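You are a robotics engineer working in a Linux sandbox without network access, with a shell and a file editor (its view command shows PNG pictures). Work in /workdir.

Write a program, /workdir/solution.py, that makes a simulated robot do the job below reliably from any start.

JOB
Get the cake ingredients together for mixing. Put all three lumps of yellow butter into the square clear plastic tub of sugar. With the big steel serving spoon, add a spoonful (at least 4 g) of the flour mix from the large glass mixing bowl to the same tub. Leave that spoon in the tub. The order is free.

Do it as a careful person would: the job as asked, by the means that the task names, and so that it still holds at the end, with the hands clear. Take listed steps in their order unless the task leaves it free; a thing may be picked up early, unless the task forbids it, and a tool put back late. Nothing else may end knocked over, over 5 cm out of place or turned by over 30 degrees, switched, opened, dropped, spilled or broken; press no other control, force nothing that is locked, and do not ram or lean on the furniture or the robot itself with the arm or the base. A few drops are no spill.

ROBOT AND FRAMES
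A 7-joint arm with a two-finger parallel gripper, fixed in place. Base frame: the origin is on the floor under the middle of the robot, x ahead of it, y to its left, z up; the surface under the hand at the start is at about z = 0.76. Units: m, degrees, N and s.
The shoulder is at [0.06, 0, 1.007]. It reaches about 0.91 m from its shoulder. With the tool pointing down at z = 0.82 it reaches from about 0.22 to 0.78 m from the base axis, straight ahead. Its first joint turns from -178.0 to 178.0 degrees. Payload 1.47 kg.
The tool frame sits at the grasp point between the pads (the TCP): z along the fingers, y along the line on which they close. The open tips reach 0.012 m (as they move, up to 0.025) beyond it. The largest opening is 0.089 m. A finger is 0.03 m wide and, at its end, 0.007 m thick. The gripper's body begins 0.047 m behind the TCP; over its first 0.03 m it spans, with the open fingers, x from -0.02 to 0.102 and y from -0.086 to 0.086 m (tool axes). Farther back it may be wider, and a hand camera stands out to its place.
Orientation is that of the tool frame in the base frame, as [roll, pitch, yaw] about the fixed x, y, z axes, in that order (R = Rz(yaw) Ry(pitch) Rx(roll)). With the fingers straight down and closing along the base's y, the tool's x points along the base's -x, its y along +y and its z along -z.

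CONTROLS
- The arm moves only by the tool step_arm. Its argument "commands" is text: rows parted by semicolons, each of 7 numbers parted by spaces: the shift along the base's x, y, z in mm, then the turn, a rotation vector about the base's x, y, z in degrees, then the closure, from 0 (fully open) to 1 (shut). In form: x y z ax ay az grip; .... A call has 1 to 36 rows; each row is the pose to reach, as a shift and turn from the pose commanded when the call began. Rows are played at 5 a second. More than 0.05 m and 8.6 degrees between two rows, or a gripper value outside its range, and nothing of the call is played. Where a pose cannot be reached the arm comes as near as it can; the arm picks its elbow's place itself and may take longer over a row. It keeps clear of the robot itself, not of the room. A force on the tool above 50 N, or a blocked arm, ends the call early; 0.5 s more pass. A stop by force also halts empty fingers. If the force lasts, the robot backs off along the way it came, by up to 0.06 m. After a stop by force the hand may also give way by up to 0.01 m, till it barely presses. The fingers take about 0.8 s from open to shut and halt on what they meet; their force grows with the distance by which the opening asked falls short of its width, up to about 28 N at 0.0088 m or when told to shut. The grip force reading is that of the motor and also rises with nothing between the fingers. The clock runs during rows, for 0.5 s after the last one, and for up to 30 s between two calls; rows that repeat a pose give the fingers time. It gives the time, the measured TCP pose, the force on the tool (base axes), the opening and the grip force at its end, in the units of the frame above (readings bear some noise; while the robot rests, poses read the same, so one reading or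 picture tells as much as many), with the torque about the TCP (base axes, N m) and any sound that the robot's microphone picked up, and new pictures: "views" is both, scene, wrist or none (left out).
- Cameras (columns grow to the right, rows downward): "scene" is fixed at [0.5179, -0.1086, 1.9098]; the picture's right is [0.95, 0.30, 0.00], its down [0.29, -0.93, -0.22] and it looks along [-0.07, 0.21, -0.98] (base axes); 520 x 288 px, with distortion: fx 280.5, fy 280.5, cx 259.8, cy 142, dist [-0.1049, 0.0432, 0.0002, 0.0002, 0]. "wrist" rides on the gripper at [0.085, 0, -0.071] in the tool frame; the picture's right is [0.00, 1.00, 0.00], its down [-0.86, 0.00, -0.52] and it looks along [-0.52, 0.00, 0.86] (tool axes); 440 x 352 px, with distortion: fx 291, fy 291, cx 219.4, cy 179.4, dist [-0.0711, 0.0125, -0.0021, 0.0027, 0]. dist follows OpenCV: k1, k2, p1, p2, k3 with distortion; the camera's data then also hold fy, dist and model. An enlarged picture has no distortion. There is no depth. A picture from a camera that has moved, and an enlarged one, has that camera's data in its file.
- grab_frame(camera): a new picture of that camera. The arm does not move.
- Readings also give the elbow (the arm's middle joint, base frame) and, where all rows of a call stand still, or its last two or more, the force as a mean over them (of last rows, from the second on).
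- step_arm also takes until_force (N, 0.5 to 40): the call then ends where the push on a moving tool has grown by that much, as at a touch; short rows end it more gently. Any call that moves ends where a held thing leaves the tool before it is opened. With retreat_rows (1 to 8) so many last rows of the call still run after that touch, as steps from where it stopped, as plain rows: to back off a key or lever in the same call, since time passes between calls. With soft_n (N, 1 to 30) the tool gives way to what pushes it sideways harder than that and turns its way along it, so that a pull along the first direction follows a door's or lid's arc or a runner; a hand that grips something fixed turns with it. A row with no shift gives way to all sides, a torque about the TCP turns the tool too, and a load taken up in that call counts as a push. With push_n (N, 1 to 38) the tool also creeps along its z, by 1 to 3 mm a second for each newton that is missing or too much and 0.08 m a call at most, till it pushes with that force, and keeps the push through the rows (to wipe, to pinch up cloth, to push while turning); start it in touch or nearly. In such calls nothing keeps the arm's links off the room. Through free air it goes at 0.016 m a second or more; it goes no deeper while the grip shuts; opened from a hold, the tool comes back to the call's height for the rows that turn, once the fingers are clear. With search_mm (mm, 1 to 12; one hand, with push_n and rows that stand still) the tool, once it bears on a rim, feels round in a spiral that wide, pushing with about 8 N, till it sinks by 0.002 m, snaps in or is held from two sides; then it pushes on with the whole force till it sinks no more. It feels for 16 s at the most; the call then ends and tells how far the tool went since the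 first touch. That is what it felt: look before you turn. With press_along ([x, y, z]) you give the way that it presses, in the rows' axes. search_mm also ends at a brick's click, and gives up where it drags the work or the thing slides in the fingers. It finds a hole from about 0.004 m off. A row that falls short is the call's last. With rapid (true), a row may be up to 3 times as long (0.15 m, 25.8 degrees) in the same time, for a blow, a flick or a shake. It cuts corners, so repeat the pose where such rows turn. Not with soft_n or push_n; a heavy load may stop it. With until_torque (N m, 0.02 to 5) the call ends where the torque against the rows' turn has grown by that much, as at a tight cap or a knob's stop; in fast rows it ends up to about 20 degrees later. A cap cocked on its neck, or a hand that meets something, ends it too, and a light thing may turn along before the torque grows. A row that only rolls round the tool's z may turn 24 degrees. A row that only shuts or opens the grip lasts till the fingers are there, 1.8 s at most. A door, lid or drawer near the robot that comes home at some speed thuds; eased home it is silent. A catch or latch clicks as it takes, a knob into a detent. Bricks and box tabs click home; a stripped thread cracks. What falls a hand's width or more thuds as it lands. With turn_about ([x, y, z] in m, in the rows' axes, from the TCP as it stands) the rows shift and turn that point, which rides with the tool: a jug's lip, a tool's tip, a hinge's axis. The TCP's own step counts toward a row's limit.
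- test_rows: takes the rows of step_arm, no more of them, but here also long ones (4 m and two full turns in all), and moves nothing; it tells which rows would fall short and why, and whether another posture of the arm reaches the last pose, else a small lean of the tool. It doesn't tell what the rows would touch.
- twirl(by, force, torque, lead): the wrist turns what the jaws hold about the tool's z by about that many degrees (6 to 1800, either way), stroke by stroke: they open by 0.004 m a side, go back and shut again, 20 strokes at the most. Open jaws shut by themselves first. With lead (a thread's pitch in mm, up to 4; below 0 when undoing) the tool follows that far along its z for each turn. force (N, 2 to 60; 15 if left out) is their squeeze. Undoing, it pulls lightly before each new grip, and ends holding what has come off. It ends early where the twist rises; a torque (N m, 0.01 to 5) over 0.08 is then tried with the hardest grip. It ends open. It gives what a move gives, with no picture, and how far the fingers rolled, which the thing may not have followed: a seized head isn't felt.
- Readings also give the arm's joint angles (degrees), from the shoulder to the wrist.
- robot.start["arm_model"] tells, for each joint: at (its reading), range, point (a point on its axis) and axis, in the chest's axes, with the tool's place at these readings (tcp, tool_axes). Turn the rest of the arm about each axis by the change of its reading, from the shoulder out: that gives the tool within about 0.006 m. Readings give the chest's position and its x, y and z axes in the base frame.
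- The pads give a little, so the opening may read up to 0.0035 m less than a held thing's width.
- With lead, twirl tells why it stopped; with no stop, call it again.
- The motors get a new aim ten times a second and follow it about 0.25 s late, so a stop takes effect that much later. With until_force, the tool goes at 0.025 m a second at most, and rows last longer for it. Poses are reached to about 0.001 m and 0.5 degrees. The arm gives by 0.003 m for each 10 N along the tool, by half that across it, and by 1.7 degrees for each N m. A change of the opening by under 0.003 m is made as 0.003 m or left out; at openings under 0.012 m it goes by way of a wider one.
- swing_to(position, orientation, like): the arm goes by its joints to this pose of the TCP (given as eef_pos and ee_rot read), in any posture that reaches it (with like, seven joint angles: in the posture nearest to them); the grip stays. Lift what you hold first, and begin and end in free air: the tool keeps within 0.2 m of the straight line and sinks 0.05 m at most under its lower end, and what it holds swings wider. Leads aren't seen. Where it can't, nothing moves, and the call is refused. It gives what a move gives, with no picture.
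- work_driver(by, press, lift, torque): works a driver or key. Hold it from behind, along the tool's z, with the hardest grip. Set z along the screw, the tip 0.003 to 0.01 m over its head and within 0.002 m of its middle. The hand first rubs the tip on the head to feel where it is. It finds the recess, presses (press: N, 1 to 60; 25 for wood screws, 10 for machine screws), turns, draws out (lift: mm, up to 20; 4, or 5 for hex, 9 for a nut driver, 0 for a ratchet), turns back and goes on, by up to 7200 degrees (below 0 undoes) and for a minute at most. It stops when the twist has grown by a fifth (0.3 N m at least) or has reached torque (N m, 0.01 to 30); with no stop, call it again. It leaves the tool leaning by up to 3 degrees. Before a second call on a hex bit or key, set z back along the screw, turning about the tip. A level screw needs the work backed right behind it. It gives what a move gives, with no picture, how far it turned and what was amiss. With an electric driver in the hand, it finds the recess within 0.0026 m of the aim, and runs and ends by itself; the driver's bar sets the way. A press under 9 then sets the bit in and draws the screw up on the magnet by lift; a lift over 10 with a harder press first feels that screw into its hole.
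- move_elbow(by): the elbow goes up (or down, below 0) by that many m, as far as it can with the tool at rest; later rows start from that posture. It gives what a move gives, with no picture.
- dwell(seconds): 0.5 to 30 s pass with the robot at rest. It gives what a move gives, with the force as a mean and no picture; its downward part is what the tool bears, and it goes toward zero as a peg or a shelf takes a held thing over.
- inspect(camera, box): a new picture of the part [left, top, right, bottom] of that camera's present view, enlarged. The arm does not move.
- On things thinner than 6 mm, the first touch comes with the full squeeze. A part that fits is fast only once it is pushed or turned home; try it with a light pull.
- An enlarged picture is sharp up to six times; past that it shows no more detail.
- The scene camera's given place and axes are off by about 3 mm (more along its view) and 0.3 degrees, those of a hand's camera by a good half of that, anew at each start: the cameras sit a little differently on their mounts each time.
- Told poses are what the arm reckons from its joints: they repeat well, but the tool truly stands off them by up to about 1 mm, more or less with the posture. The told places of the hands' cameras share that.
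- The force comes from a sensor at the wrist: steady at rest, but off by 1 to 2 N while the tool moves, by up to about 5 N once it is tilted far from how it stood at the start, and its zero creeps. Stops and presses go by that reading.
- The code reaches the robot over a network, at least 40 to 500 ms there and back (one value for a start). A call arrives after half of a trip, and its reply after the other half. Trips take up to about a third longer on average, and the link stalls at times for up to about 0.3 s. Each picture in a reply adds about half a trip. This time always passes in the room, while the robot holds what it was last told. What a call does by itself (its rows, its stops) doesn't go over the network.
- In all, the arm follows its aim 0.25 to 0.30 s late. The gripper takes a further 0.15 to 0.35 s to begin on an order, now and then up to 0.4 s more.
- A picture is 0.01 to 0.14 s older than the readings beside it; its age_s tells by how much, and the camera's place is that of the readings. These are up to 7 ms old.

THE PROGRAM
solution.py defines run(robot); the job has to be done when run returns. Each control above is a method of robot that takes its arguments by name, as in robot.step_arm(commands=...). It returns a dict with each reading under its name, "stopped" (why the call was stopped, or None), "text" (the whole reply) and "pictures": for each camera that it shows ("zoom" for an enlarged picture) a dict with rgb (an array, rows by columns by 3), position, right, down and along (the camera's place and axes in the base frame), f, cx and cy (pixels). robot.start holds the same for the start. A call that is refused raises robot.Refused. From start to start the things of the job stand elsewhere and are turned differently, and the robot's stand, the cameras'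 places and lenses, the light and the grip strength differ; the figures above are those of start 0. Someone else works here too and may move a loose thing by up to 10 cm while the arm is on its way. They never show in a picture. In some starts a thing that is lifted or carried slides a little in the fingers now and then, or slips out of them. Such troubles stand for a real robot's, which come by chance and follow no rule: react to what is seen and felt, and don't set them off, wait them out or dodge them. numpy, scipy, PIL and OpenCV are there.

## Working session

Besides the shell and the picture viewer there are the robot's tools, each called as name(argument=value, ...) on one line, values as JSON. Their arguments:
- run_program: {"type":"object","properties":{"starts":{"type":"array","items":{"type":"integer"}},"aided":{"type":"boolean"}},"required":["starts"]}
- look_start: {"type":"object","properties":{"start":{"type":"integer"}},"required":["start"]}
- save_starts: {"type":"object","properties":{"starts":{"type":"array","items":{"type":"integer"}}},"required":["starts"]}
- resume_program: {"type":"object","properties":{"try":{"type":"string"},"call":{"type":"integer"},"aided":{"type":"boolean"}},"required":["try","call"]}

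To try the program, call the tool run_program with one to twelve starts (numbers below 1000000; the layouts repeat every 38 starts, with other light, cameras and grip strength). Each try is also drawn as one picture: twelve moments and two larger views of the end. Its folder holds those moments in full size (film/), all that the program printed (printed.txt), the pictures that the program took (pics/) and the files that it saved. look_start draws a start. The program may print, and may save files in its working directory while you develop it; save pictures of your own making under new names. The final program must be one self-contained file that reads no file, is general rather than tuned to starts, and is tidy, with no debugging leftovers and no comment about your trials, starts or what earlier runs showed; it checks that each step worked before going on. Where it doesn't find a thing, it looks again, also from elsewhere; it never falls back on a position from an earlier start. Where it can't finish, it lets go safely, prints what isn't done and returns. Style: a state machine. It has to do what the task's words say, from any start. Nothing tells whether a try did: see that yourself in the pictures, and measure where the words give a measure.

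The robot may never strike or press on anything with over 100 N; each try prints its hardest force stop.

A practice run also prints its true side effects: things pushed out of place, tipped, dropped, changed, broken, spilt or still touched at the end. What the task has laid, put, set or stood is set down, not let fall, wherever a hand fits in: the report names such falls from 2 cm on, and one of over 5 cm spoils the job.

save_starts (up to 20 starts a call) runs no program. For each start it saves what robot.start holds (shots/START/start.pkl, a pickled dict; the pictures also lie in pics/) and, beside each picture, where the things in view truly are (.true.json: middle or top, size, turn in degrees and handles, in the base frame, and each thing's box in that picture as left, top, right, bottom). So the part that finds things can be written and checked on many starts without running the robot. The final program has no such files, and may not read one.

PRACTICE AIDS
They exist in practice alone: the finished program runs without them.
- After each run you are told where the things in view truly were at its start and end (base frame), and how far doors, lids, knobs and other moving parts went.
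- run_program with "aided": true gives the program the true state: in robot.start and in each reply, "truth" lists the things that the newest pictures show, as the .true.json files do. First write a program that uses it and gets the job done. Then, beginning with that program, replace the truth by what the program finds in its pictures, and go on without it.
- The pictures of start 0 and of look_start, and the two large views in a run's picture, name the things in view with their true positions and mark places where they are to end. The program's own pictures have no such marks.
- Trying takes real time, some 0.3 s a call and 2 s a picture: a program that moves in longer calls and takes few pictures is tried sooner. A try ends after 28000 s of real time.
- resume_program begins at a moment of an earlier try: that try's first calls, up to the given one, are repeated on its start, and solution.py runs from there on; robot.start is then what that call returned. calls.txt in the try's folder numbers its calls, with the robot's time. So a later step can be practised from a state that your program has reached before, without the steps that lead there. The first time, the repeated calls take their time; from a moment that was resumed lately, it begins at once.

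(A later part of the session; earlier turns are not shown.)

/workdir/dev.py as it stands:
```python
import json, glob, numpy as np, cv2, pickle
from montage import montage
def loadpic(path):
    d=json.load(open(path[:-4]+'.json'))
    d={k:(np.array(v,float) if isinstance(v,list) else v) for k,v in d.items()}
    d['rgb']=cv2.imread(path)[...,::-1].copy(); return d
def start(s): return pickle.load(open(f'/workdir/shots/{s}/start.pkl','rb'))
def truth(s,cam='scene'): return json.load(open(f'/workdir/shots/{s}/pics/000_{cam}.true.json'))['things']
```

```bash
cd /workdir; cat src/c_view.py src/d_find.py
```

```text
# ---------------------------------------------------------------- seeing


class View:
    """A picture together with its camera."""

    def __init__(self, picture):
        self.rgb = picture["rgb"].astype(np.float32) / 255
        self.size = np.array(self.rgb.shape[1::-1])
        self.eye = np.array(picture["position"], float)
        self.axes = np.column_stack([picture["right"], picture["down"], picture["along"]])
        self.f = picture["f"]
        self.matrix = np.array([[self.f, 0, picture["cx"]], [0, picture.get("fy", self.f), picture["cy"]], [0, 0, 1]])
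        self.dist = np.array(picture.get("dist", np.zeros(5)), float)

    def project(self, points):
        local = (points - self.eye) @ self.axes
        depth = np.maximum(local[..., 2], 1e-3)
        x, y = np.clip(local[..., 0] / depth, -1.5, 1.5), np.clip(local[..., 1] / depth, -1.5, 1.5)
        k1, k2, p1, p2, k3 = self.dist
        r2 = x * x + y * y
        gain = 1 + r2 * (k1 + r2 * (k2 + r2 * k3))
        bent = np.stack([x * gain + 2 * p1 * x * y + p2 * (r2 + 2 * x * x),
                         y * gain + 2 * p2 * x * y + p1 * (r2 + 2 * y * y)], -1)
        return bent * np.diag(self.matrix)[:2] + self.matrix[:2, 2]

    def rays(self, pixels):
        flat = cv2.undistortPoints(np.reshape(pixels, (-1, 1, 2)).astype(float), self.matrix, self.dist)[:, 0]
        return normalised(np.column_stack([flat, np.ones(len(flat))]) @ self.axes.T)

    def at_level(self, pixel, z):
        ray = self.rays(pixel)[0]
        return self.eye + ray * (z - self.eye[2]) / min(ray[2], -1e-3)

    def contains(self, pixels, border=0):
        return ((pixels >= border) & (pixels <= self.size - 1 - border)).all(-1)

    def sample(self, image, points, outside=0.0):
        """Values of a one-channel image, of this picture's size, where it shows the points."""
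        pixels = self.project(points)
        flat = pixels.reshape(-1, 2).T[::-1]
        return ndimage.map_coordinates(image, flat, np.float32, order=1, cval=outside).reshape(pixels.shape[:-1])

    def cover(self, *bodies):
        """A mask of what these bodies, each given as points, take up in the picture."""
        mask = np.zeros(self.rgb.shape[:2], np.float32)
        for points in bodies:
            cv2.fillConvexPoly(mask, cv2.convexHull(self.project(points).astype(np.int32)), 1.0)
        return mask

    def smooth(self, sigma=0.8):
        return cv2.GaussianBlur(self.rgb, (0, 0), sigma)


class Plan:
    """A square, level map round a centre, on to which pictures are laid."""

    def __init__(self, centre, radius, step):
        self.step = step
        ticks = np.arange(-round(radius / step), round(radius / step) + 1) * step
        x, y = np.meshgrid(ticks, ticks)
        self.points = at_height(centre, 0) + np.stack([x, y, np.zeros_like(x)], -1)

    def lay(self, view, image, z):
        pixels = view.project(self.points + z * UP).astype(np.float32)
        return cv2.remap(image.astype(np.float32), pixels, None, cv2.INTER_LINEAR)

    def mean_over(self, image, offsets):
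        """For each place, the mean of the map at these offsets from it."""
        cells = np.round(offsets[:, :2] / self.step).astype(int)
        half = np.abs(cells).max()
        kernel = np.zeros((2 * half + 1, 2 * half + 1), np.float32)
        np.add.at(kernel, (cells[:, 1] + half, cells[:, 0] + half), 1 / len(cells))
        return cv2.filter2D(image.astype(np.float32), -1, kernel, borderType=cv2.BORDER_CONSTANT)

    def peaks(self, score, spacing, least):
        """Row and column of the local maxima within reach, the highest first."""
        top = (score == ndimage.maximum_filter(score, int(2 * spacing / self.step))) & (score > least)
        top &= np.linalg.norm(self.points, axis=-1) < REACH
        return sorted(map(tuple, np.argwhere(top)), key=lambda cell: -score[cell])


def disc(radius):
    return cv2.getStructuringElement(cv2.MORPH_ELLIPSE, (2 * int(round(radius)) + 1,) * 2)


def rings(*radii):
    return np.vstack([radius * toward(np.arange(0, 360, 6)) for radius in radii])


def ramp(values, low, high):
    return np.clip((values - low) / (high - low), 0, 1).astype(np.float32)


def edges(rgb):
    """For each colour, by what share it changes from one pixel to the next."""
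    logs = np.log(rgb + 0.1)
    return np.hypot(cv2.Sobel(logs, -1, 1, 0), cv2.Sobel(logs, -1, 0, 1)) / 8


def climb(score, first, steps):
    """The values near the first ones that give the highest score, and that score."""
    simplex = np.vstack([np.zeros(len(first)), np.eye(len(first))])
    fit = minimize(lambda x: -score(first + x * steps), simplex[0], method="Nelder-Mead",
                   options={"initial_simplex": simplex, "xatol": 0.05, "fatol": 0.002})
    return first + fit.x * steps, -fit.fun


def hue(rgb):
    """From 0 for red to 1 for yellow; neither shade nor sheen changes it."""
    red, green, blue = np.moveaxis(rgb, -1, 0)
    return (green - blue) / np.maximum(red - blue, 0.02)


def wood_mask(rgb):
    red, blue, tone = rgb[..., 0], rgb[..., 2], hue(rgb)
    return (red - blue > 0.13 * red + 0.02) & (tone > 0.1) & (tone < 0.62) & (red > 0.2)


def wood_median(rgb, values, usual):
    """The median of some values over the wood in a picture, which tells the picture's colour cast."""
    wood = wood_mask(rgb) & (rgb[..., 0] < 0.98)
    return np.median(values[wood]) if wood.mean() > 0.02 else usual


def cooled(rgb):
    """The picture without a warm cast, as far as both its wood and its brightest things show one."""
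    wood = np.array([wood_median(rgb, rgb[..., channel], usual) for channel, usual in enumerate(WOOD)]) / WOOD
    white = np.percentile(rgb, 99, axis=(0, 1)) + 0.01
    return rgb * np.maximum(np.minimum(wood[0] / wood, (white[0] / white) ** 2), 1)


def yellowness(rgb):
    """How much yellower than the wood a pixel is: about 0.12 for butter, also where it is overexposed."""
    red, green, blue = np.moveaxis(rgb, -1, 0)
    table = wood_median(rgb, hue(rgb), 0.36)
    pale = ((red > 0.92 * green) & (red > blue)) * ramp(blue / (green + 0.01), 0.3, 0.45)
    blown = ramp(np.minimum(red, green), 0.93, 0.98) * ramp(green - blue, 0.0, 0.04)
    return np.maximum(pale * (green - blue - table * (red - blue)) / (red + 0.1), 0.13 * blown).astype(np.float32)


def glare(rgb):
    """Near 1 where a pixel is so bright that it has no colour left but the picture's cast."""
    return ramp(rgb.min(-1), 0.66, 0.82)


def butter_mask(rgb):
    return (yellowness(rgb) > 0.05) | (glare(rgb) > 0.5)


def greyness(rgb):
    """Near 1 for flour, sugar and steel; near 0 for wood and for dark or coloured things."""
    spread = (rgb.max(-1) - rgb.min(-1)) / (rgb.max(-1) + 0.02)
    return ramp(spread, 0.45, 0.25) * ramp(rgb.max(-1), 0.2, 0.3)


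def likely_places(view, hidden):
    """Places in the scene picture that look like lumps, like the tub and like the bowl, the likeliest first."""
    plan = Plan(np.zeros(2), REACH + 0.1, 0.005)

    def ranked(score, z, spacing, least):
        places = [at_height(plan.points[cell], z) for cell in plan.peaks(score, spacing, least)]
        return [place for place in places if not hidden(place)]

    rgb = plan.lay(view, view.rgb, TABLE + 0.026)
    yellow, around = np.maximum(yellowness(rgb), 0.08 * glare(rgb)), rings(0.04, 0.048)
    wood = wood_mask(rgb) & (yellow < 0.06)
    wood_around = plan.mean_over(wood, around)
    core = cv2.blur(cv2.erode(rgb[..., 1], disc(1)), (3, 3))
    brighter = core * wood_around / (plan.mean_over(rgb[..., 1] * wood, around) + 0.01)
    lump = cv2.GaussianBlur(yellow, (0, 0), 1.4) - np.maximum(plan.mean_over(yellow, around), 0)
    lump *= ramp(wood_around, 0.2, 0.8) * ramp(brighter, 1.0, 1.5)

    neutral = cooled(view.rgb)
    rgb = plan.lay(view, neutral, TABLE + 0.07)
    cool = ramp(rgb[..., 2] / (rgb[..., 0] + 0.02), 0.3, 0.9) * ramp(rgb[..., 2] / (rgb[..., 0] + 0.02), 1.4, 1.2)
    around = rings(0.1, 0.11)
    tub = plan.mean_over(cool, rings(0.015, 0.03, 0.045)) - plan.mean_over(cool, around)
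    tub *= plan.mean_over(wood_mask(rgb), around) * plan.mean_over(greyness(rgb), rings(0.015, 0.03, 0.045))

    rgb = plan.lay(view, neutral, FLOUR)
    flour = greyness(rgb) * (rgb[..., 0] > 0.93 * rgb.max(-1))
    bowl = plan.mean_over(flour, rings(0.02, 0.04, 0.06, 0.075)) ** 2 - plan.mean_over(flour, rings(0.125, 0.14))
    return ranked(lump, TABLE + 0.024, 0.022, 0.03), ranked(tub, TUB_RIM, 0.07, 0.03), ranked(bowl, FLOUR, 0.1, 0.3)


def find_tub(view, near, radius, screens=()):
    """The tub within the radius of a place, found by the outer edge of its pale rim; None if it is not there.

    The screens are bodies that hide a part of the picture.
    """
    lip, half = TUB_RIM - 0.005, 0.0642
    hidden = cv2.dilate(view.cover(*screens), disc(3))
    rgb = view.smooth()
    blue = np.log(rgb[..., 2] + 0.1)
    coolness = np.log(rgb[..., 2] + 0.1) - np.log(rgb[..., 0] + 0.1)
    coolness += max(-0.72 - wood_median(rgb, coolness, -0.8), 0)

    def share(values, band=0.0015):
        middle = np.array([values[0], values[1], values[3]])
        on, out = (middle + Tub.outline(values[2], half + side * band) for side in (-1, 1))
        brighter = np.tanh((view.sample(blue, on, np.nan) - view.sample(blue, out, np.nan)) / 0.3)
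        pale = ramp(np.abs(view.sample(coolness, on) - 0.03), 0.45, 0.25)
        seen = 1 - view.sample(hidden, on)
        return np.mean(np.nan_to_num(brighter * pale) * seen) / max(seen.mean(), 0.55) - ((values[3] - lip) / 0.03) ** 2

    plan = Plan(near, radius + 0.09, 0.002)
    laid, yaws = plan.lay(view, np.clip(blue, -1.2, 0) + np.clip(coolness, -0.6, 0.1), lip), np.arange(0, 90, 6)
    scores = np.array([plan.mean_over(laid, Tub.outline(yaw, half - 0.003))
                       - plan.mean_over(laid, Tub.outline(yaw, half + 0.003)) for yaw in yaws])
    within = np.linalg.norm((plan.points - near)[..., :2], axis=-1) < radius
    starts = [np.array([*plan.points[cell][:2], yaws[scores[(..., *cell)].argmax()], lip])
              for cell in plan.peaks(scores.max(0) * within, 0.008, 0.0)[:15]]
    if not starts:
        return None
    steps = np.array([0.002, 0.002, 3, 0.003])
    rough, _ = climb(lambda values: share(values, 0.003), max(starts, key=lambda values: share(values, 0.003)), steps)
    values, score = climb(share, rough, steps / 2)
    return Tub(at_height(values, TUB_RIM), wrap(values[2], 90)) if score > 0.42 else None


def find_lumps(view):
    """Sightings of everything on the table with a lump's colour, size, shape and smooth face."""
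    rgb, z = view.smooth(0.7), TABLE + 0.024
    coloured, rough = glare(rgb) < 1, edges(rgb)[..., 1]
    yellow = coloured & (yellowness(rgb) > 0.075)
    bright = rgb[..., 1] / wood_median(rgb, rgb[..., 1], 0.35)
    mask = ndimage.binary_fill_holes(ndimage.binary_opening(butter_mask(rgb), disc(1)))
    depth = ndimage.distance_transform_edt(mask)
    labels, _ = ndimage.label(mask)
    found = []
    for label, box in enumerate(ndimage.find_objects(labels), 1):
        blob = labels[box] == label
        corner = np.array([box[1].start, box[0].start])
        place = view.at_level(corner + np.array(blob.shape[::-1]) / 2, z)
        scale = view.f / ((place - view.eye) @ view.axes[:, 2])
        thickest = depth[box][blob].max()
        if not 0.011 < thickest / scale < 0.04:
            continue
        cores, count = ndimage.label(blob & (depth[box] > 0.7 * thickest))
        owner = cores[tuple(ndimage.distance_transform_edt(cores == 0, return_indices=True)[1])]
        for core in range(1, count + 1):
            part = np.pad(blob & (owner == core), 1).astype(np.uint8)
            part = cv2.morphologyEx(part, cv2.MORPH_OPEN, disc(0.4 * thickest))[1:-1, 1:-1] > 0
            pixels = np.argwhere(part)[:, ::-1] + corner
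            if not 0.0007 < len(pixels) / scale**2 < 0.0042:
                continue
            if yellow[box][part].sum() < 0.3 * max(coloured[box][part].sum(), 0.3 * len(pixels)):
                continue
            face = part & (depth[box] > 0.004 * scale)
            if rough[box][face].mean() * scale > 46 or np.median(bright[box][face]) < 0.85:
                continue
            outline = cv2.convexHull(pixels.astype(np.int32))[:, 0]
            if len(pixels) > 0.85 * cv2.contourArea(outline):
                found.append(Sighting(view, outline, view.at_level(pixels.mean(0), z)))
    return found


@dataclass
class Sighting:
    """A lump's outline in one picture."""

    view: View
    outline: np.ndarray
    centre: np.ndarray

    def planes(self):
        """Outward normals of planes through the camera that touch the outline."""
        rays = self.view.rays(self.outline)
        middle = normalised(rays.mean(0))
        first = normalised(np.cross(middle, self.view.axes[:, 1]))
        sideways = toward(np.arange(0, 360, 12))[:, :2] @ np.array([first, np.cross(middle, first)])
        spread = (rays / (rays @ middle)[:, None]) @ sideways.T
        whole = self.view.contains(self.outline[spread.argmax(0)], border=2)
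        return normalised(sideways - np.outer(spread.max(0) + 0.5 / self.view.f, middle))[whole]

    def lump(self):
        """The rounded block on the table that touches these planes; it is taken to be about as tall as long."""
        normals = self.planes()

        def block(values):
            height = 1.08 * max(values[3:])
            return Lump(at_height(values, TABLE + height), 1000 * values[2], (*values[3:], height))

        def misses(values):
            guess = block(values)
            gaps = normals @ (guess.centre - self.view.eye) + guess.extent(normals)
            return 1000 * np.r_[gaps, 0.2 * (values[3:] - 0.021)]

        fits = [least_squares(misses, [*self.centre[:2], yaw / 1000, 0.023, 0.019], loss="soft_l1", x_scale=0.001)
                for yaw in (0, 45, 90, 135)]
        return block(min(fits, key=lambda fit: fit.cost).x)


def find_bowl(view, near, radius):
    """The likeliest middle of the glass bowl's rim within the radius of a place, and how well it fits."""
    rgb = view.smooth()
    blue = np.log(rgb[..., 2] + 0.1)

    def share(values, band):
        on, out = (values + rings(BOWL_RADIUS + side * band) for side in (-1, 1))
        step = view.sample(blue, on, np.nan) - view.sample(blue, out, np.nan)
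        return np.mean(np.nan_to_num(np.tanh(step / 0.15))) - ((values[2] - BOWL_RIM) / 0.03) ** 2

    plan = Plan(near, radius + 0.12, 0.002)
    laid = plan.lay(view, np.clip(blue, -1.2, 0), BOWL_RIM)
    scores = plan.mean_over(laid, rings(BOWL_RADIUS - 0.003)) - plan.mean_over(laid, rings(BOWL_RADIUS + 0.003))
    within = np.linalg.norm((plan.points - near)[..., :2], axis=-1) < radius
    starts = [at_height(plan.points[cell], BOWL_RIM) for cell in plan.peaks(scores * within, 0.006, 0.0)[:15]]
    rough = max(starts + [at_height(near, BOWL_RIM)], key=lambda values: share(values, 0.003))
    values, score = climb(lambda values: share(values, 0.002), rough, np.full(3, 0.002))
    return at_height(values, BOWL_RIM), score


class Handle:
    """Tells how well the spoon's handle, a pale strip that widens toward its end, fits a picture."""

    STATIONS = np.arange(-0.03, 0.115, 0.005)

    def __init__(self, view):
        self.view = view
        self.blue = np.log(view.smooth(0.7)[..., 2] + 0.1)

    def shade(self, points):
        return self.view.sample(self.blue, points, np.nan)

    def sides(self, spoon, stations=STATIONS, shifts=np.zeros(3)):
        """How much paler it is than what lies on both sides; one value for each shift of the spoon."""
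        half = spoon.half_width(stations)
        across = np.vstack([np.outer([-0.6, -0.3, 0, 0.3, 0.6], half), half + 0.0012, -half - 0.0012])
        shades = self.shade(shifts[..., None, None, :] + spoon.point(stations, across))
        steps = shades[..., :5, :].mean(-2, keepdims=True) - shades[..., 5:, :]
        return np.nan_to_num(np.tanh(steps / 0.3)).mean((-2, -1))

    def match(self, spoon):
        across = np.array([[-0.003], [0], [0.003]])
        before, beyond = (self.shade(spoon.point(spoon.END - 0.001 + side * np.arange(0.001, 0.008, 0.001), across))
                          for side in (-1, 1))
        return 0.8 * self.sides(spoon) + 0.2 * np.nan_to_num(np.tanh((before.mean() - beyond.mean()) / 0.6))


def find_spoon(view, bowl):
    """The likeliest spoon that stands in the bowl with its handle on the rim, and how well it fits."""
    handle = Handle(view)

    def resting(values):
        return Spoon.resting(bowl, BOWL_RADIUS - 0.006, TABLE + 0.006, *values)

    def fit(values):
        return handle.match(resting(values)) - ((values[2] - 0.07) / 0.14) ** 2

    guesses = []
    for heading in range(0, 360, 3):
        offsets = np.arange(-0.03, 0.031, 0.002)
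        shifts = np.outer(offsets, toward(heading + 90))
        scores = handle.sides(resting((heading, 0, 0.07)), handle.STATIONS[:-4:2], shifts)
        guesses.append((scores.max(), heading, offsets[scores.argmax()]))
    starts = [np.array([heading, offset, station]) for _, heading, offset in sorted(guesses)[-4:]
              for station in np.arange(0.012, 0.105, 0.004)]
    values, score = climb(fit, max(starts, key=fit), np.array([2, 0.002, 0.003]))
    return resting(values), score


def find_load(view, pose, hold, least=0.52):
    """How the spoon, which may have slid from this hold, sits in the fingers; None if it carries no flour.

    Between the fingers the head mirrors the shaded foot of a heap, as a dark band right behind the bright neck.
    """
    shade = np.log(view.smooth(0.7).max(-1) + 0.05)
    across = np.arange(-0.004, 0.0041, 0.001)[:, None, None] + np.array([[-0.002], [0], [0.002]])

    def darkening(guess):
        neck, band = (view.sample(shade, guess.spoon(pose).point(np.arange(*stations, 0.002), across), np.nan)
                      for stations in ((-0.046, -0.028), (-0.056, -0.05)))
        return np.nan_to_num(neck.mean((1, 2), keepdims=True) - band).mean((1, 2)).max()

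    best = max(map(SpoonHold, np.arange(hold.pitch - 9, 38, 0.5)), key=darkening)
    return best if darkening(best) > least else None


def shows_handle(view, tub, heading):
    """Whether a strip as wide as the handle, and unlike what lies on both sides, stands out of the tub this way."""
    stations = np.arange(0.06, 0.116, 0.004)
    half = Spoon.half_width(stations)
    across = np.vstack([np.outer([-0.7, 0, 0.7], half), half + 0.003, -half - 0.003])
    guesses = grid(heading + np.arange(-24, 25, 6), np.arange(-0.03, 0.031, 0.002), (0.01, 0.03, 0.05))
    spoons = [Spoon.resting(tub.centre, 0.064, SUGAR + 0.01, *guess) for guess in guesses]
    points = np.array([spoon.point(stations, across) for spoon in spoons])
    channels = np.log(view.smooth(0.7) + 0.1).transpose(2, 0, 1)
    colours = np.stack([view.sample(channel, points, np.nan) for channel in channels], -1)
    from_sides = np.linalg.norm(colours[:, :3, None] - colours[:, None, 3:], axis=-1).mean(1).min(1)
    between_sides = np.linalg.norm(colours[:, 3] - colours[:, 4], axis=-1)
    return np.nan_to_num(np.tanh((from_sides - 0.5 * between_sides) / 0.25)).mean(-1).max() > 0.6


def shows_butter(view, lump):
    """Whether the picture, as far as it reaches, shows butter where the lump should be, upright or on its side."""
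    core = at_height(lump.centre, TABLE + 0.018) + [0.5, 0.5, 0.3] * (lump.surface() - lump.centre)
    return view.sample(butter_mask(view.smooth()).astype(np.float32), core, 1.0).mean() > 0.7


def butter_in(view, tub):
    """Places on the tub's floor that the picture shows covered with butter, one for each 0.25 square cm."""
    places = tub.spot(0, 0, SUGAR + 0.028) + grid(*[np.arange(-0.07, 0.071, 0.005)] * 2, [0])
    places = places[tub.outside_wall(places) < 0.004]
    return places[view.sample(yellowness(view.smooth(1.5)), places) > 0.06]


def clutter(view, but_for=None):
    """Where the picture shows anything but smooth wood and the one given lump, with a margin."""
    rgb = view.smooth()
    taken = (~wood_mask(rgb) | (edges(rgb).max(-1) > 0.07) | (yellowness(rgb) > 0.06)).astype(np.uint8)
    margin = 0.005 * view.f / (view.eye[2] - TABLE)
    if but_for is not None:
        outline = cv2.convexHull(view.project(but_for.surface()).astype(np.int32))
        cv2.fillConvexPoly(taken, outline, 0)
        cv2.polylines(taken, [outline], True, 0, int(2 * margin) + 4)
    return cv2.dilate(cv2.morphologyEx(taken, cv2.MORPH_CLOSE, disc(2 * margin)), disc(margin)).astype(np.float32)


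def raised_points(view, shade, others):
    """Points on what stands above the table: each pixel is put at the height where the other pictures match it."""
    pixels = np.dstack(np.meshgrid(*(np.arange(0, size, 2) for size in view.size)))
    rays = view.rays(pixels).reshape(*pixels.shape[:2], 3)
    rays /= np.maximum(-rays[..., 2:], 0.1)
    heights, costs = np.arange(0, 0.2, 0.005), []
    for height in heights:
        places = view.eye + rays * (view.eye[2] - TABLE - height)
        seen = [cv2.remap(image, other.project(places).astype(np.float32), None, cv2.INTER_LINEAR,
                          borderValue=(np.nan,) * 3) for other, image in others]
        unlike = np.minimum(np.abs(seen - shade[::2, ::2]).mean(-1), 0.3)
        total, weight = (cv2.GaussianBlur(np.float32(part).mean(0), (0, 0), 2.0)
                         for part in (np.nan_to_num(unlike), np.isfinite(unlike)))
        costs.append(np.where(weight > 0.8, total / (weight + 1e-6), np.nan))
    best = heights[np.nan_to_num(costs, nan=1.0).argmin(0)]
    lower = np.where(heights[:, None, None] < 0.6 * best, costs, 1.0).min(0)
    sure = ndimage.binary_opening((best > 0.03) & (best < 0.19) & (lower > 1.3 * np.fmin.reduce(costs) + 0.008))
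    return (view.eye + rays * (view.eye[2] - TABLE - best[..., None]))[sure]


def find_relief(views, pose, lump):
    """Points within the things that stand round a lump, from a little above their tops down to the table.

    The wrist pictures are taken side by side with open jaws, the last one from this pose.
    """
    fingers = finger_points(OPENING)
    hidden = views[-1].cover(*(pose.to_base(fingers[side * fingers[:, 1] > 0]) for side in (-1, 1)))
    hidden = cv2.dilate(hidden, disc(6))[..., None] > 0
    shades = [(view, np.where(hidden, np.nan, np.log(view.smooth(1.0) + 0.15))) for view in views]
    clouds = [raised_points(*one, [other for other in shades if other is not one]) for one in shades]
    tops = np.vstack([cloud[KDTree(np.vstack(clouds[:k] + clouds[k + 1:])).query(cloud)[0] < 0.006]
                      for k, cloud in enumerate(clouds)])
    tops = tops[np.min([view.sample(clutter(view, lump), tops, 1.0) for view in views], axis=0) > 0.5]
    columns = tops + np.linspace(-1, 0.1, 40)[:, None, None] * np.outer(tops[:, 2] - TABLE, UP)
    return 0.004 * np.unique(np.round(columns.reshape(-1, 3) / 0.004), axis=0)
```

```bash
cd /workdir; cat src/e_plan.py; cat runs/061_start234/printed.txt; ls runs/061_start234; cat devsrc/shim.py
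```

```text
# ---------------------------------------------------------------- planning


def cheapest(options, feasible, what):
    """The first feasible option in the order of cost; options are (cost, option) pairs."""
    for _, option in sorted(options, key=lambda pair: pair[0]):
        if feasible(option):
            return option
    raise Trouble(f"no way was found to {what}")


def plan_overlook(model, target, distance):
    """A pose high above the table from which the wrist camera sees the target."""
    azimuth = model.azimuth(target)
    poses = [Pose.viewing(target, distance, azimuth, lean) for lean in (20, 5, 35, 50, 65)]
    return cheapest(enumerate(model.raised(pose, TRAVEL + 0.02) for pose in poses), model.reaches, "look there")


@dataclass
class Grip:
    """The pose in which the jaws close on a lump of this width, and the pose from which they come to it."""

    pose: Pose
    entry: Pose
    width: float


def ways_to_grip(lump, azimuth, tub):
    """Rows of heading, lean, and how far short of the lump's middle the TCP stays along the heading.

    A lump at the edge of the reach, or close to the tub's wall, is taken by the fingertips with a strong lean.
    """
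    to_tub = bearing(tub.centre - lump.centre) + np.arange(-60, 61, 15)
    return np.vstack([
        grid(lump.yaw + np.arange(0, 360, 15), (-30, -15, 0, 15, 25, 35, 45, 55), [0]),
        grid(azimuth + np.arange(-20, 21, 10), [58], (0, 0.005, 0.01, 0.015)),
        grid(to_tub, (45, 58), (0.006, 0.012)),
        grid(to_tub + 180, (-45, -30, -18), (-0.006, -0.012)),
    ])


def plan_lump_grip(model, lump, views, relief, tub, bowl, blocked):
    """The grip across a narrow side of the lump that keeps the hand and the arm farthest from everything else.

    A lump is widest at its foot, so the fingers go down almost to the table. Grips like the blocked poses come last.
    """
    masks = [(view, clutter(view, lump)) for view in views]
    others = KDTree(relief[tub.outside_wall(relief) > 0.025])
    azimuth = model.azimuth(lump.centre)

    def room_round(points):
        return min(tub.clearance(points).min(), 1.0 if bowl is None else bowl_clearance(bowl, points).min())

    def crowding(points, radius):
        return ramp(others.query(points, distance_upper_bound=radius)[0].min(), radius, 0) ** 2

    def unseen(points):
        covered = np.array([view.sample(mask, points, 1.0) for view, mask in masks])
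        covered = covered * np.interp(points[:, 2] - TABLE, (0.06, 0.14, 0.23, 0.26), (1, 0.5, 0.2, 0))
        return 2 * covered.min(0).max() + 30 * covered.min(0).mean() + 5 * covered.mean()

    def feasible(grip):
        return (model.reaches(grip.pose, grip.entry.shifted(0.025 * UP))
                and room_round(model.forearm(grip.pose)) > ARM_RADIUS)

    options = []
    for heading, lean, short in ways_to_grip(lump, azimuth, tub):
        turn, skew = abs(wrap(heading - azimuth)), abs(wrap(heading - lump.yaw, 90))
        width = 2 * lump.extent(toward(heading + 90))
        if turn > 150 or width > 0.068:
            continue
        points = np.vstack([hand_points(width + JAW_ROOM), finger_points(width)])
        pose = Pose(lump.centre - short * toward(heading), heading, lean)
        pose = pose.shifted((TABLE + 0.005 - pose.to_base(points)[:, 2].min()) * UP)
        awkward = (60 * max(width - 0.042, 0) + skew / 25 + (lump.slant(toward(heading + 90)) / 10) ** 2
                   + abs(lean - 10) / 50 + (turn / 130) ** 2 + abs(short) / 0.004 + 4 * sum(map(pose.is_like, blocked)))
        for rise, length in ((90, 0.055), (70, 0.14), (110, 0.14)):
            way = toward(heading, rise)
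            path = np.outer(np.arange(0, 0.15, 0.02), way)[:, None]
            hand, wrist = ((pose.to_base(part) + path).reshape(-1, 3) for part in (points, wrist_points()))
            room = min(room_round(hand), room_round(wrist) - ARM_RADIUS)
            if room < 0.003:
                continue
            risk = (10 * ramp(room, 0.016, 0) + 30 * crowding(hand, 0.014) + 60 * crowding(wrist, ARM_RADIUS + 0.01)
                    + unseen(np.vstack([hand, wrist - 0.7 * ARM_RADIUS * UP])))
            options.append((awkward + risk + abs(rise - 90) / 15, Grip(pose, pose.shifted(length * way), width)))
    return cheapest(options, feasible, "grip the lump")


def lowest_clear(tub, points, margin):
    """How far points above the tub can go straight down before they come within the margin of its wall."""
    drops = np.arange(0, 0.25, 0.002)
    clear = tub.clearance(points - drops[:, None, None] * UP).min(-1) >= margin
    return drops[np.argmin(clear) - 1] if not clear.all() else drops[-1]


def plan_release(model, tub, headings, held, gap, butter, spoon_heading):
    """The pose with one of these headings that brings the held lump (points in tool axes) lowest over a free part
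    of the tub's floor, away from the corner that the spoon's tip will need."""
    hand = hand_points(gap + RELEASE_ROOM)
    options = []
    for heading, lean, distance in grid(headings, range(-20, 21, 10), np.arange(-0.03, 0.031, 0.01)):
        turn = abs(wrap(heading - model.azimuth(tub.centre)))
        if turn > 140:
            continue
        high = Pose.holding(held.mean(0), tub.spot(heading, distance, TRAVEL), heading, lean)
        lump = high.to_base(held)
        drop = min(lowest_clear(tub, high.to_base(hand), 0.004), lowest_clear(tub, lump, 0.004))
        fall = lump[:, 2].min() - drop - SUGAR
        crowd = np.sum(np.linalg.norm((butter - lump.mean(0))[:, :2], axis=1) < 0.028)
        in_the_way = 0 if spoon_heading is None else max(-distance * toward(heading) @ toward(spoon_heading), 0)
        cost = 100 * fall + 0.02 * crowd - 30 * abs(distance) + 80 * in_the_way + (turn / 200) ** 2
        if fall < 0.08:
            options.append((cost, high.shifted(-drop * UP)))
    return cheapest(options, lambda pose: model.reaches(pose, pose.shifted(0.1 * UP)), "lower the lump into the tub")


def within_reach(model, hold, station, place, heading, tilt):
    """The pose that brings a station of the spoon to a place, tilted no more beyond this than the reach demands."""
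    poses = (hold.pose(station, place, heading, tilt + more) for more in range(0, 31, 3))
    return cheapest(enumerate(poses), model.reaches, "reach there with the spoon")


def plan_spoon_grip(model, spoon):
    """The hold and its pose. A tool that leans less than the spoon has the head in its camera's view."""
    def feasible(option):
        hold, pose = option
        return model.reaches(pose, pose.backed(0.06), hold.pose(Spoon.HEAD, dug_out(spoon), spoon.heading, SCOOPED))

    holds = [SpoonHold(pitch) for pitch in range(6, -9, -2)]
    poses = [hold.pose(hold.STATION, spoon.point(hold.STATION), spoon.heading, spoon.tilt) for hold in holds]
    return cheapest(enumerate(zip(holds, poses)), feasible, "grip the spoon")


def dug_out(spoon):
    """Where the head of a spoon that is stuck in the flour comes out of it."""
    return at_height(spoon.point(Spoon.HEAD) - 0.025 * toward(spoon.heading), BOWL_RIM)


def plan_dig(model, hold, pose):
    """Poses that draw the buried head up and out of the flour until the spoon is nearly level."""
    spoon = hold.spoon(pose)
    places, tilts = np.linspace(spoon.point(Spoon.HEAD), dug_out(spoon), 4), np.linspace(spoon.tilt, SCOOPED, 4)
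    return [within_reach(model, hold, Spoon.HEAD, place, spoon.heading, tilt)
            for place, tilt in zip(places[1:], tilts[1:])]


def plan_plunge(model, hold, bowl, heading):
    """Poses that take the held spoon's tip from above the bowl steeply into the flour, and push it on
    under the flour until the handle is down on the rim. The first pose has a spoon within the bowl however far it
    has swivelled down in the fingers."""
    steps = ((-0.07, 0.125, SETTLE), (0.02, 0.085, 52), (-0.012, 0.016, 52), (-0.056, 0.014, 34))
    middle = at_height(bowl, TABLE)
    return [within_reach(model, hold, Spoon.TIP, middle + distance * toward(heading) + height * UP, heading, tilt)
            for distance, height, tilt in steps]


def over_bowl(model, bowl):
    return at_height(bowl - 0.045 * toward(model.azimuth(bowl)), CARRY)


def plan_turn(model, hold, pose, bowl, heading, tilt=SETTLE):
    """Poses that raise the spoon's head over the bowl and turn the spoon about it to this heading."""
    azimuth = model.azimuth(bowl)
    first, last = (azimuth + wrap(one - azimuth) for one in (pose.heading, heading))
    return [within_reach(model, hold, Spoon.HEAD, over_bowl(model, bowl), one, tilt)
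            for one in np.linspace(first, last, int(abs(last - first) / 20) + 2)]


def plan_carry(model, hold, start, tub, heading):
    """Poses that take the spoon's head from a place straight to above the tub, as level as they can."""
    places = np.linspace(start, tub.spot(heading, -0.022, CARRY), 4)
    return [within_reach(model, hold, Spoon.HEAD, place, heading, LEVEL) for place in places]


def plan_pour(model, hold, tub, heading):
    """From flat to steep within the tub: the head sinks below the rim as it tilts."""
    steps = ((-0.042, 0.0, 12), (-0.04, -0.02, 24), (-0.038, -0.04, 40), (-0.035, -0.05, 60))
    return [within_reach(model, hold, Spoon.TIP, tub.spot(heading, distance, TUB_RIM + height), heading, tilt)
            for distance, height, tilt in steps]


def plan_heading(model, hold, bowl, tub, butter):
    """The corner of the tub over which the handle is to point, so that the spoon gets there as level as it can
    and its tip finds room; None if the flour can't be brought there."""
    start, options = over_bowl(model, tub.centre if bowl is None else bowl), []
    for heading in tub.corners():
        turns = [wrap(heading - model.azimuth(place)) for place in (start, tub.centre)]
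        if max(np.abs(turns)) > 150:
            continue
        try:
            tilt = hold.steepest(plan_carry(model, hold, start, tub, heading))
            plan_pour(model, hold, tub, heading)
        except Trouble:
            continue
        crowd = np.sum(np.linalg.norm((butter - tub.spot(heading, -0.04, 0))[:, :2], axis=1) < 0.022)
        options.append((tilt / 10 + (tilt / 12) ** 2 + crowd / 25 + abs(abs(turns[0]) - 70) / 90, heading))
    return min(options)[1] if options else None


def plan_spoon_rest(model, tub, hold, heading):
    """The pose, as near as the hand allows to how the spoon will lie, that brings its tip down to the sugar."""
    hand, outline = hand_points(SPOON_GAP), hold.outline()
    options = []
    for distance, tilt in grid(np.arange(-0.052, -0.029, 0.004), range(40, 63, 2)):
        high = hold.pose(Spoon.TIP, tub.spot(heading, distance, TUB_RIM), heading, tilt)
        drop = min(lowest_clear(tub, high.to_base(hand), 0.004), lowest_clear(tub, high.to_base(outline), 0.0),
                   TUB_RIM - SUGAR + 0.005)
        low = high.shifted(-drop * UP)
        options.append((hold.spoon(low).centre[2] - drop, low))
    return cheapest(options, model.reaches, "stand the spoon in the tub")


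def plan_spoon_lean(tub, hold, pose):
    """From a pose with the spoon's tip down, the one that leans it as far toward the rim as the hand allows."""
    hand, outline, spoon = hand_points(SPOON_GAP), hold.outline(), hold.spoon(pose)
    for tilt in np.arange(spoon.tilt, 30, -1.0):
        lower = hold.pose(Spoon.TIP, spoon.point(Spoon.TIP), spoon.heading, tilt)
        upper = lower.to_base(outline[outline[:, 0] > -0.03])
        if tub.clearance(lower.to_base(hand)).min() < 0.003 or tub.clearance(upper).min() < 0.003:
            break
        pose = lower
    return pose


grip_lump: the lump is no longer where it was seen
grip_lump: something was in the way as the fingers went round the lump
grip_lump: the lump is no longer where it was seen
size_up_lump: no lump lies where one was expected
grip_lump: the lump is no longer where it was seen
grip_lump: the lump is no longer where it was seen
grip_lump: the lump is no longer where it was seen
grip_lump: the lump is no longer where it was seen
grip_lump: the arm did not reach its pose (stopped in row 21: the force on the tool passed its limit at 55 N (the readings are from after the stop); the commanded pose is now the measured one)
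grip_lump: the arm did not reach its pose (it fell short)
recover: the arm did not reach its pose (it fell short)
search: no more butter that can be taken is to be seen on the table
Not done. Not known to be in the tub: 1 of the lumps of butter.
calls.txt
film
film.png
pics
printed.txt
solution.py
# ---- practice shim
import builtins, traceback, time as _time, functools
_log=open('log.txt','w')
def log(*a): builtins.print(*a,file=_log,flush=True)
def print(*a): log('!!',*a); builtins.print(*a)
np.set_printoptions(precision=3,suppress=True,linewidth=200)
class Spy:
    def __init__(s,robot): s.r=robot; s.n=0; s.start=robot.start; s.Refused=robot.Refused; s.truth=robot.start.get('truth')
    def __getattr__(s,name):
        def call(**kw):
            s.n+=1; r=getattr(s.r,name)(**kw)
            if 'eef_pos' in r and name!='grab_frame':
                ask=f" ask {(1-float(kw['commands'].split()[-1]))*OPENING:.4f}" if 'commands' in kw else ''
                log(f"  {s.n} {name} t{r['time']} p{r['eef_pos']} rot{r['ee_rot']} F{r.get('mean force',r['ft_force']) if name=='dwell' else r['ft_force']}{' M%s'%r['moment'] if name=='dwell' else ''} gap {r['finger_gap']} sq {r['grasp_force']}{ask} q{np.round(r['joint angles']).astype(int).tolist()}",(r['stopped'] or '').split(';')[0])
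            else: log(f"  {s.n} {name} {kw.get('camera','')}")
            for line in r['text'].split('\n'):
                if any(w in line for w in ('sound','short','thud','heard','leant','hardest')): log('     >>',line)
                if 'leant' in line: builtins.print('LEANT',s.n,line)
            if r.get('truth') and r.get('pictures'):
                s.truth=r['truth']
                log('     T',' | '.join(f"{t['name'].split()[-1]} {t['centre']} y{t.get('yaw')} t{t.get('tilt')}" for t in r['truth'] if any(w in t['name'] for w in ('butter piece','plastic tub','serving spoon'))))
                sp=[t for t in r['truth'] if 'serving spoon' in t['name']]; job=s.job
                if sp and job.hold is not None:
                    ps=job.arm.pose; t=sp[0]
                    log('     H',(1000*ps.to_tool(np.array(t['centre']))).round(1),'pitch %.0f'%(t['tilt']-ps.lean),'yaw %.0f'%wrap(t['yaw']+180-ps.heading),'tilt',t['tilt'],'| believed',(1000*ps.to_tool(job.hold.spoon(ps).centre)).round(1),job.hold)
            return r
        return call
def _wrap(name,fn):
    @functools.wraps(fn)
    def state(self):
        log('STATE',name,'cpu %.1f'%_time.process_time())
        nxt=fn(self)
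        log('   ->',{'survey':lambda:(self.tub,self.bowl,self.target,len(self.butter)),'size_up_lump':lambda:(self.lump,self.grip),'carry_lump':lambda:self.tub,'carry_spoon':lambda:(self.tub,self.hold),'scoop':lambda:self.hold,'level_spoon':lambda:self.hold,'size_up_spoon':lambda:(self.bowl,self.spoon),'grip_spoon':lambda:self.hold,'pour':lambda:self.flour_in}.get(name,lambda:'')())
        return nxt
    return state
for _n in 'survey search size_up_lump grip_lump carry_lump release_lump size_up_spoon grip_spoon scoop level_spoon carry_spoon pour refill leave_spoon check recover give_up'.split():
    if hasattr(Job,_n): setattr(Job,_n,_wrap(_n,getattr(Job,_n)))
SETUP=lambda job:None
def run(robot):
    try:
        spy=Spy(robot); spy.job=Job(spy); SETUP(spy.job); spy.job.run()
    except Exception: traceback.print_exc(file=_log); _log.flush(); builtins.print('CRASH')
```

```bash
cd /workdir; sed -n '1,45p' runs/061_start234/calls.txt | cut -c1-260; echo ...; sed -n '225,330p' runs/061_start234/calls.txt | cut -c1-200; ls runs/061_start234/pics | grep png | tr '\n' ' '; cat tmp/pre.py
```

```text
1 4.7 s step_arm
2 4.8 s grab_frame
3 6.2 s inspect
4 7.2 s inspect
5 8.2 s inspect
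6 13.8 s step_arm
7 15.3 s swing_to
8 15.4 s grab_frame
9 17.1 s step_arm
10 17.2 s grab_frame
11 18.8 s step_arm
12 18.9 s grab_frame
13 30.4 s step_arm
14 30.5 s grab_frame
15 33.6 s step_arm
16 33.8 s grab_frame
17 36.1 s step_arm
18 37.8 s dwell
19 39.0 s step_arm
20 41.0 s step_arm
21 46.6 s step_arm
22 46.7 s grab_frame
23 48.2 s inspect
24 49.0 s inspect
25 55.9 s step_arm
26 57.3 s swing_to
27 57.5 s grab_frame
28 59.2 s step_arm
29 59.3 s grab_frame
30 60.8 s step_arm
31 61.0 s grab_frame
32 73.6 s step_arm
33 73.7 s grab_frame
34 80.3 s step_arm
35 80.4 s grab_frame
36 81.8 s step_arm
37 83.4 s step_arm
38 85.0 s step_arm
39 86.7 s step_arm
40 88.3 s step_arm
41 89.9 s step_arm
42 91.6 s step_arm
43 93.2 s step_arm
44 94.9 s step_arm
45 96.6 s step_arm
...
225 465.7 s grab_frame
226 467.2 s step_arm
227 467.4 s grab_frame
228 478.2 s step_arm
229 478.3 s grab_frame
230 481.5 s step_arm
231 481.6 s grab_frame
232 484.0 s step_arm
233 485.6 s dwell
234 487.1 s step_arm
235 489.4 s step_arm
236 495.0 s step_arm
237 496.4 s swing_to
238 496.5 s grab_frame
239 497.8 s inspect
240 498.8 s inspect
241 499.1 s inspect
242 499.3 s inspect
243 504.4 s step_arm
244 506.0 s swing_to
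245 506.1 s grab_frame
246 507.9 s step_arm
247 508.0 s grab_frame
248 509.6 s step_arm
249 509.7 s grab_frame
250 521.0 s step_arm
251 521.1 s grab_frame
252 524.3 s step_arm
253 524.4 s grab_frame
254 526.8 s step_arm
255 528.4 s dwell
256 529.7 s step_arm
257 532.0 s step_arm
258 537.7 s step_arm
259 539.2 s swing_to
260 539.3 s grab_frame
261 540.6 s inspect
262 541.7 s inspect
263 542.0 s inspect
264 549.6 s step_arm
265 551.7 s swing_to
266 551.8 s grab_frame
267 553.0 s inspect
268 554.1 s inspect
269 554.4 s inspect
270 560.4 s step_arm
271 560.5 s grab_frame
272 568.4 s step_arm
273 568.5 s grab_frame
274 575.1 s step_arm
275 575.2 s grab_frame
276 585.7 s step_arm
277 585.9 s grab_frame
278 597.5 s step_arm
279 599.0 s swing_to
280 599.1 s grab_frame
281 600.8 s step_arm
282 600.9 s grab_frame
283 602.5 s step_arm
284 602.6 s grab_frame
285 619.9 s step_arm
286 621.5 s dwell
287 622.7 s step_arm
288 625.0 s step_arm
289 631.5 s step_arm
290 633.0 s swing_to
291 633.1 s grab_frame
292 634.5 s inspect
293 635.5 s inspect
294 635.8 s inspect
295 643.3 s step_arm
296 645.4 s swing_to
297 645.5 s grab_frame
298 646.8 s inspect
299 647.8 s inspect
300 648.1 s inspect
301 654.4 s step_arm
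302 654.5 s grab_frame
303 662.5 s step_arm
304 662.5 s grab_frame
305 669.2 s step_arm
306 669.3 s grab_frame
307 678.8 s step_arm
308 678.9 s grab_frame
309 690.8 s step_arm
310 692.3 s swing_to
311 692.4 s grab_frame
312 694.1 s step_arm
313 694.2 s grab_frame
314 695.7 s step_arm
315 695.9 s grab_frame
316 711.6 s step_arm
317 713.2 s dwell
318 719.9 s step_arm
319 722.2 s step_arm
320 723.8 s dwell
321 725.1 s step_arm
322 727.4 s step_arm
323 732.1 s step_arm
324 733.9 s swing_to
325 734.0 s grab_frame
326 735.3 s inspect
327 736.3 s inspect
328 736.7 s inspect
329 744.2 s step_arm
330 746.3 s swing_to
000_scene.png 000_wrist.png 002_scene.png 003_zoom.png 004_zoom.png 005_zoom.png 009_wrist.png 011_wrist.png 014_wrist.png 017_wrist.png 019_wrist.png 027_scene.png 028_zoom.png 029_zoom.png 033_wrist.png 035_wrist.png 037_wrist.png 041_wrist.png 044_wrist.png 069_wrist.png 075_wrist.png 079_scene.png 080_zoom.png 081_zoom.png 085_wrist.png 087_wrist.png 089_wrist.png 092_wrist.png 100_scene.png 101_zoom.png 102_zoom.png 103_zoom.png 104_zoom.png 108_wrist.png 110_wrist.png 112_wrist.png 115_wrist.png 117_wrist.png 124_scene.png 125_zoom.png 126_zoom.png 127_zoom.png 128_zoom.png 132_wrist.png 134_wrist.png 136_wrist.png 142_scene.png 143_zoom.png 144_zoom.png 145_zoom.png 146_zoom.png 149_wrist.png 151_wrist.png 153_wrist.png 156_wrist.png 158_wrist.png 166_scene.png 167_zoom.png 168_zoom.png 169_zoom.png 170_zoom.png 173_wrist.png 175_wrist.png 177_wrist.png 180_wrist.png 182_wrist.png 217_wrist.png 222_wrist.png 225_scene.png 226_zoom.png 227_zoom.png 228_zoom.png 229_zoom.png 232_wrist.png 234_wrist.png 236_wrist.png 239_wrist.png 241_wrist.png 247_scene.png 248_zoom.png 249_zoom.png 250_zoom.png 251_zoom.png 254_wrist.png 256_wrist.png 258_wrist.png 261_wrist.png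 263_wrist.png 270_scene.png 271_zoom.png 272_zoom.png 273_zoom.png 274_zoom.png 277_wrist.png 279_wrist.png 281_wrist.png 283_wrist.png 286_wrist.png 293_scene.png 294_zoom.png 295_zoom.png 296_zoom.png 299_scene.png 300_zoom.png 301_zoom.png 302_zoom.png 304_wrist.png 306_wrist.png 308_wrist.png 311_wrist.png 314_wrist.png 316_wrist.png 318_wrist.png 326_scene.png 327_zoom.png 328_zoom.png 329_zoom.png 332_scene.png 333_zoom.png 334_zoom.png 335_zoom.png 337_wrist.png 339_wrist.png 341_wrist.png 343_wrist.png 347_wrist.png 349_wrist.png 351_wrist.png 362_scene.png 363_zoom.png 364_zoom.png 365_zoom.png 368_scene.png 369_zoom.png 370_zoom.png 371_zoom.png 373_wrist.png 375_wrist.png 377_wrist.png 379_wrist.png 382_wrist.png 384_wrist.png 386_wrist.png 388_wrist.png 390_wrist.png 394_scene.png 395_zoom.png 398_wrist.png 403_wrist.png 405_wrist.png 407_wrist.png 410_wrist.png 419_wrist.png import sys; sys.path.insert(0,'/workdir')
from dev import *
import time
exec(''.join(open(f).read() for f in sorted(glob.glob('/workdir/src/[a-e]_*.py'))))
np.set_printoptions(precision=3,suppress=True,linewidth=180)
def view_of(d):
    v=View.__new__(View); v.__dict__.update(d['view']); v.rgb=v.rgb.astype(np.float32)/255; return v
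DATA={int(f.split('start')[1].split('/')[0]):pickle.load(open(f,'rb')) for f in sorted(glob.glob('/workdir/runs/0*/data.pkl'))}
DATA={k:d for k,d in DATA.items() if 'tub1' in d}
def tr(d,n): return [t for t in d['truth'] if n in t['name']]
def bgr(v): return np.ascontiguousarray((v.rgb[...,::-1]*255).astype(np.uint8))
```

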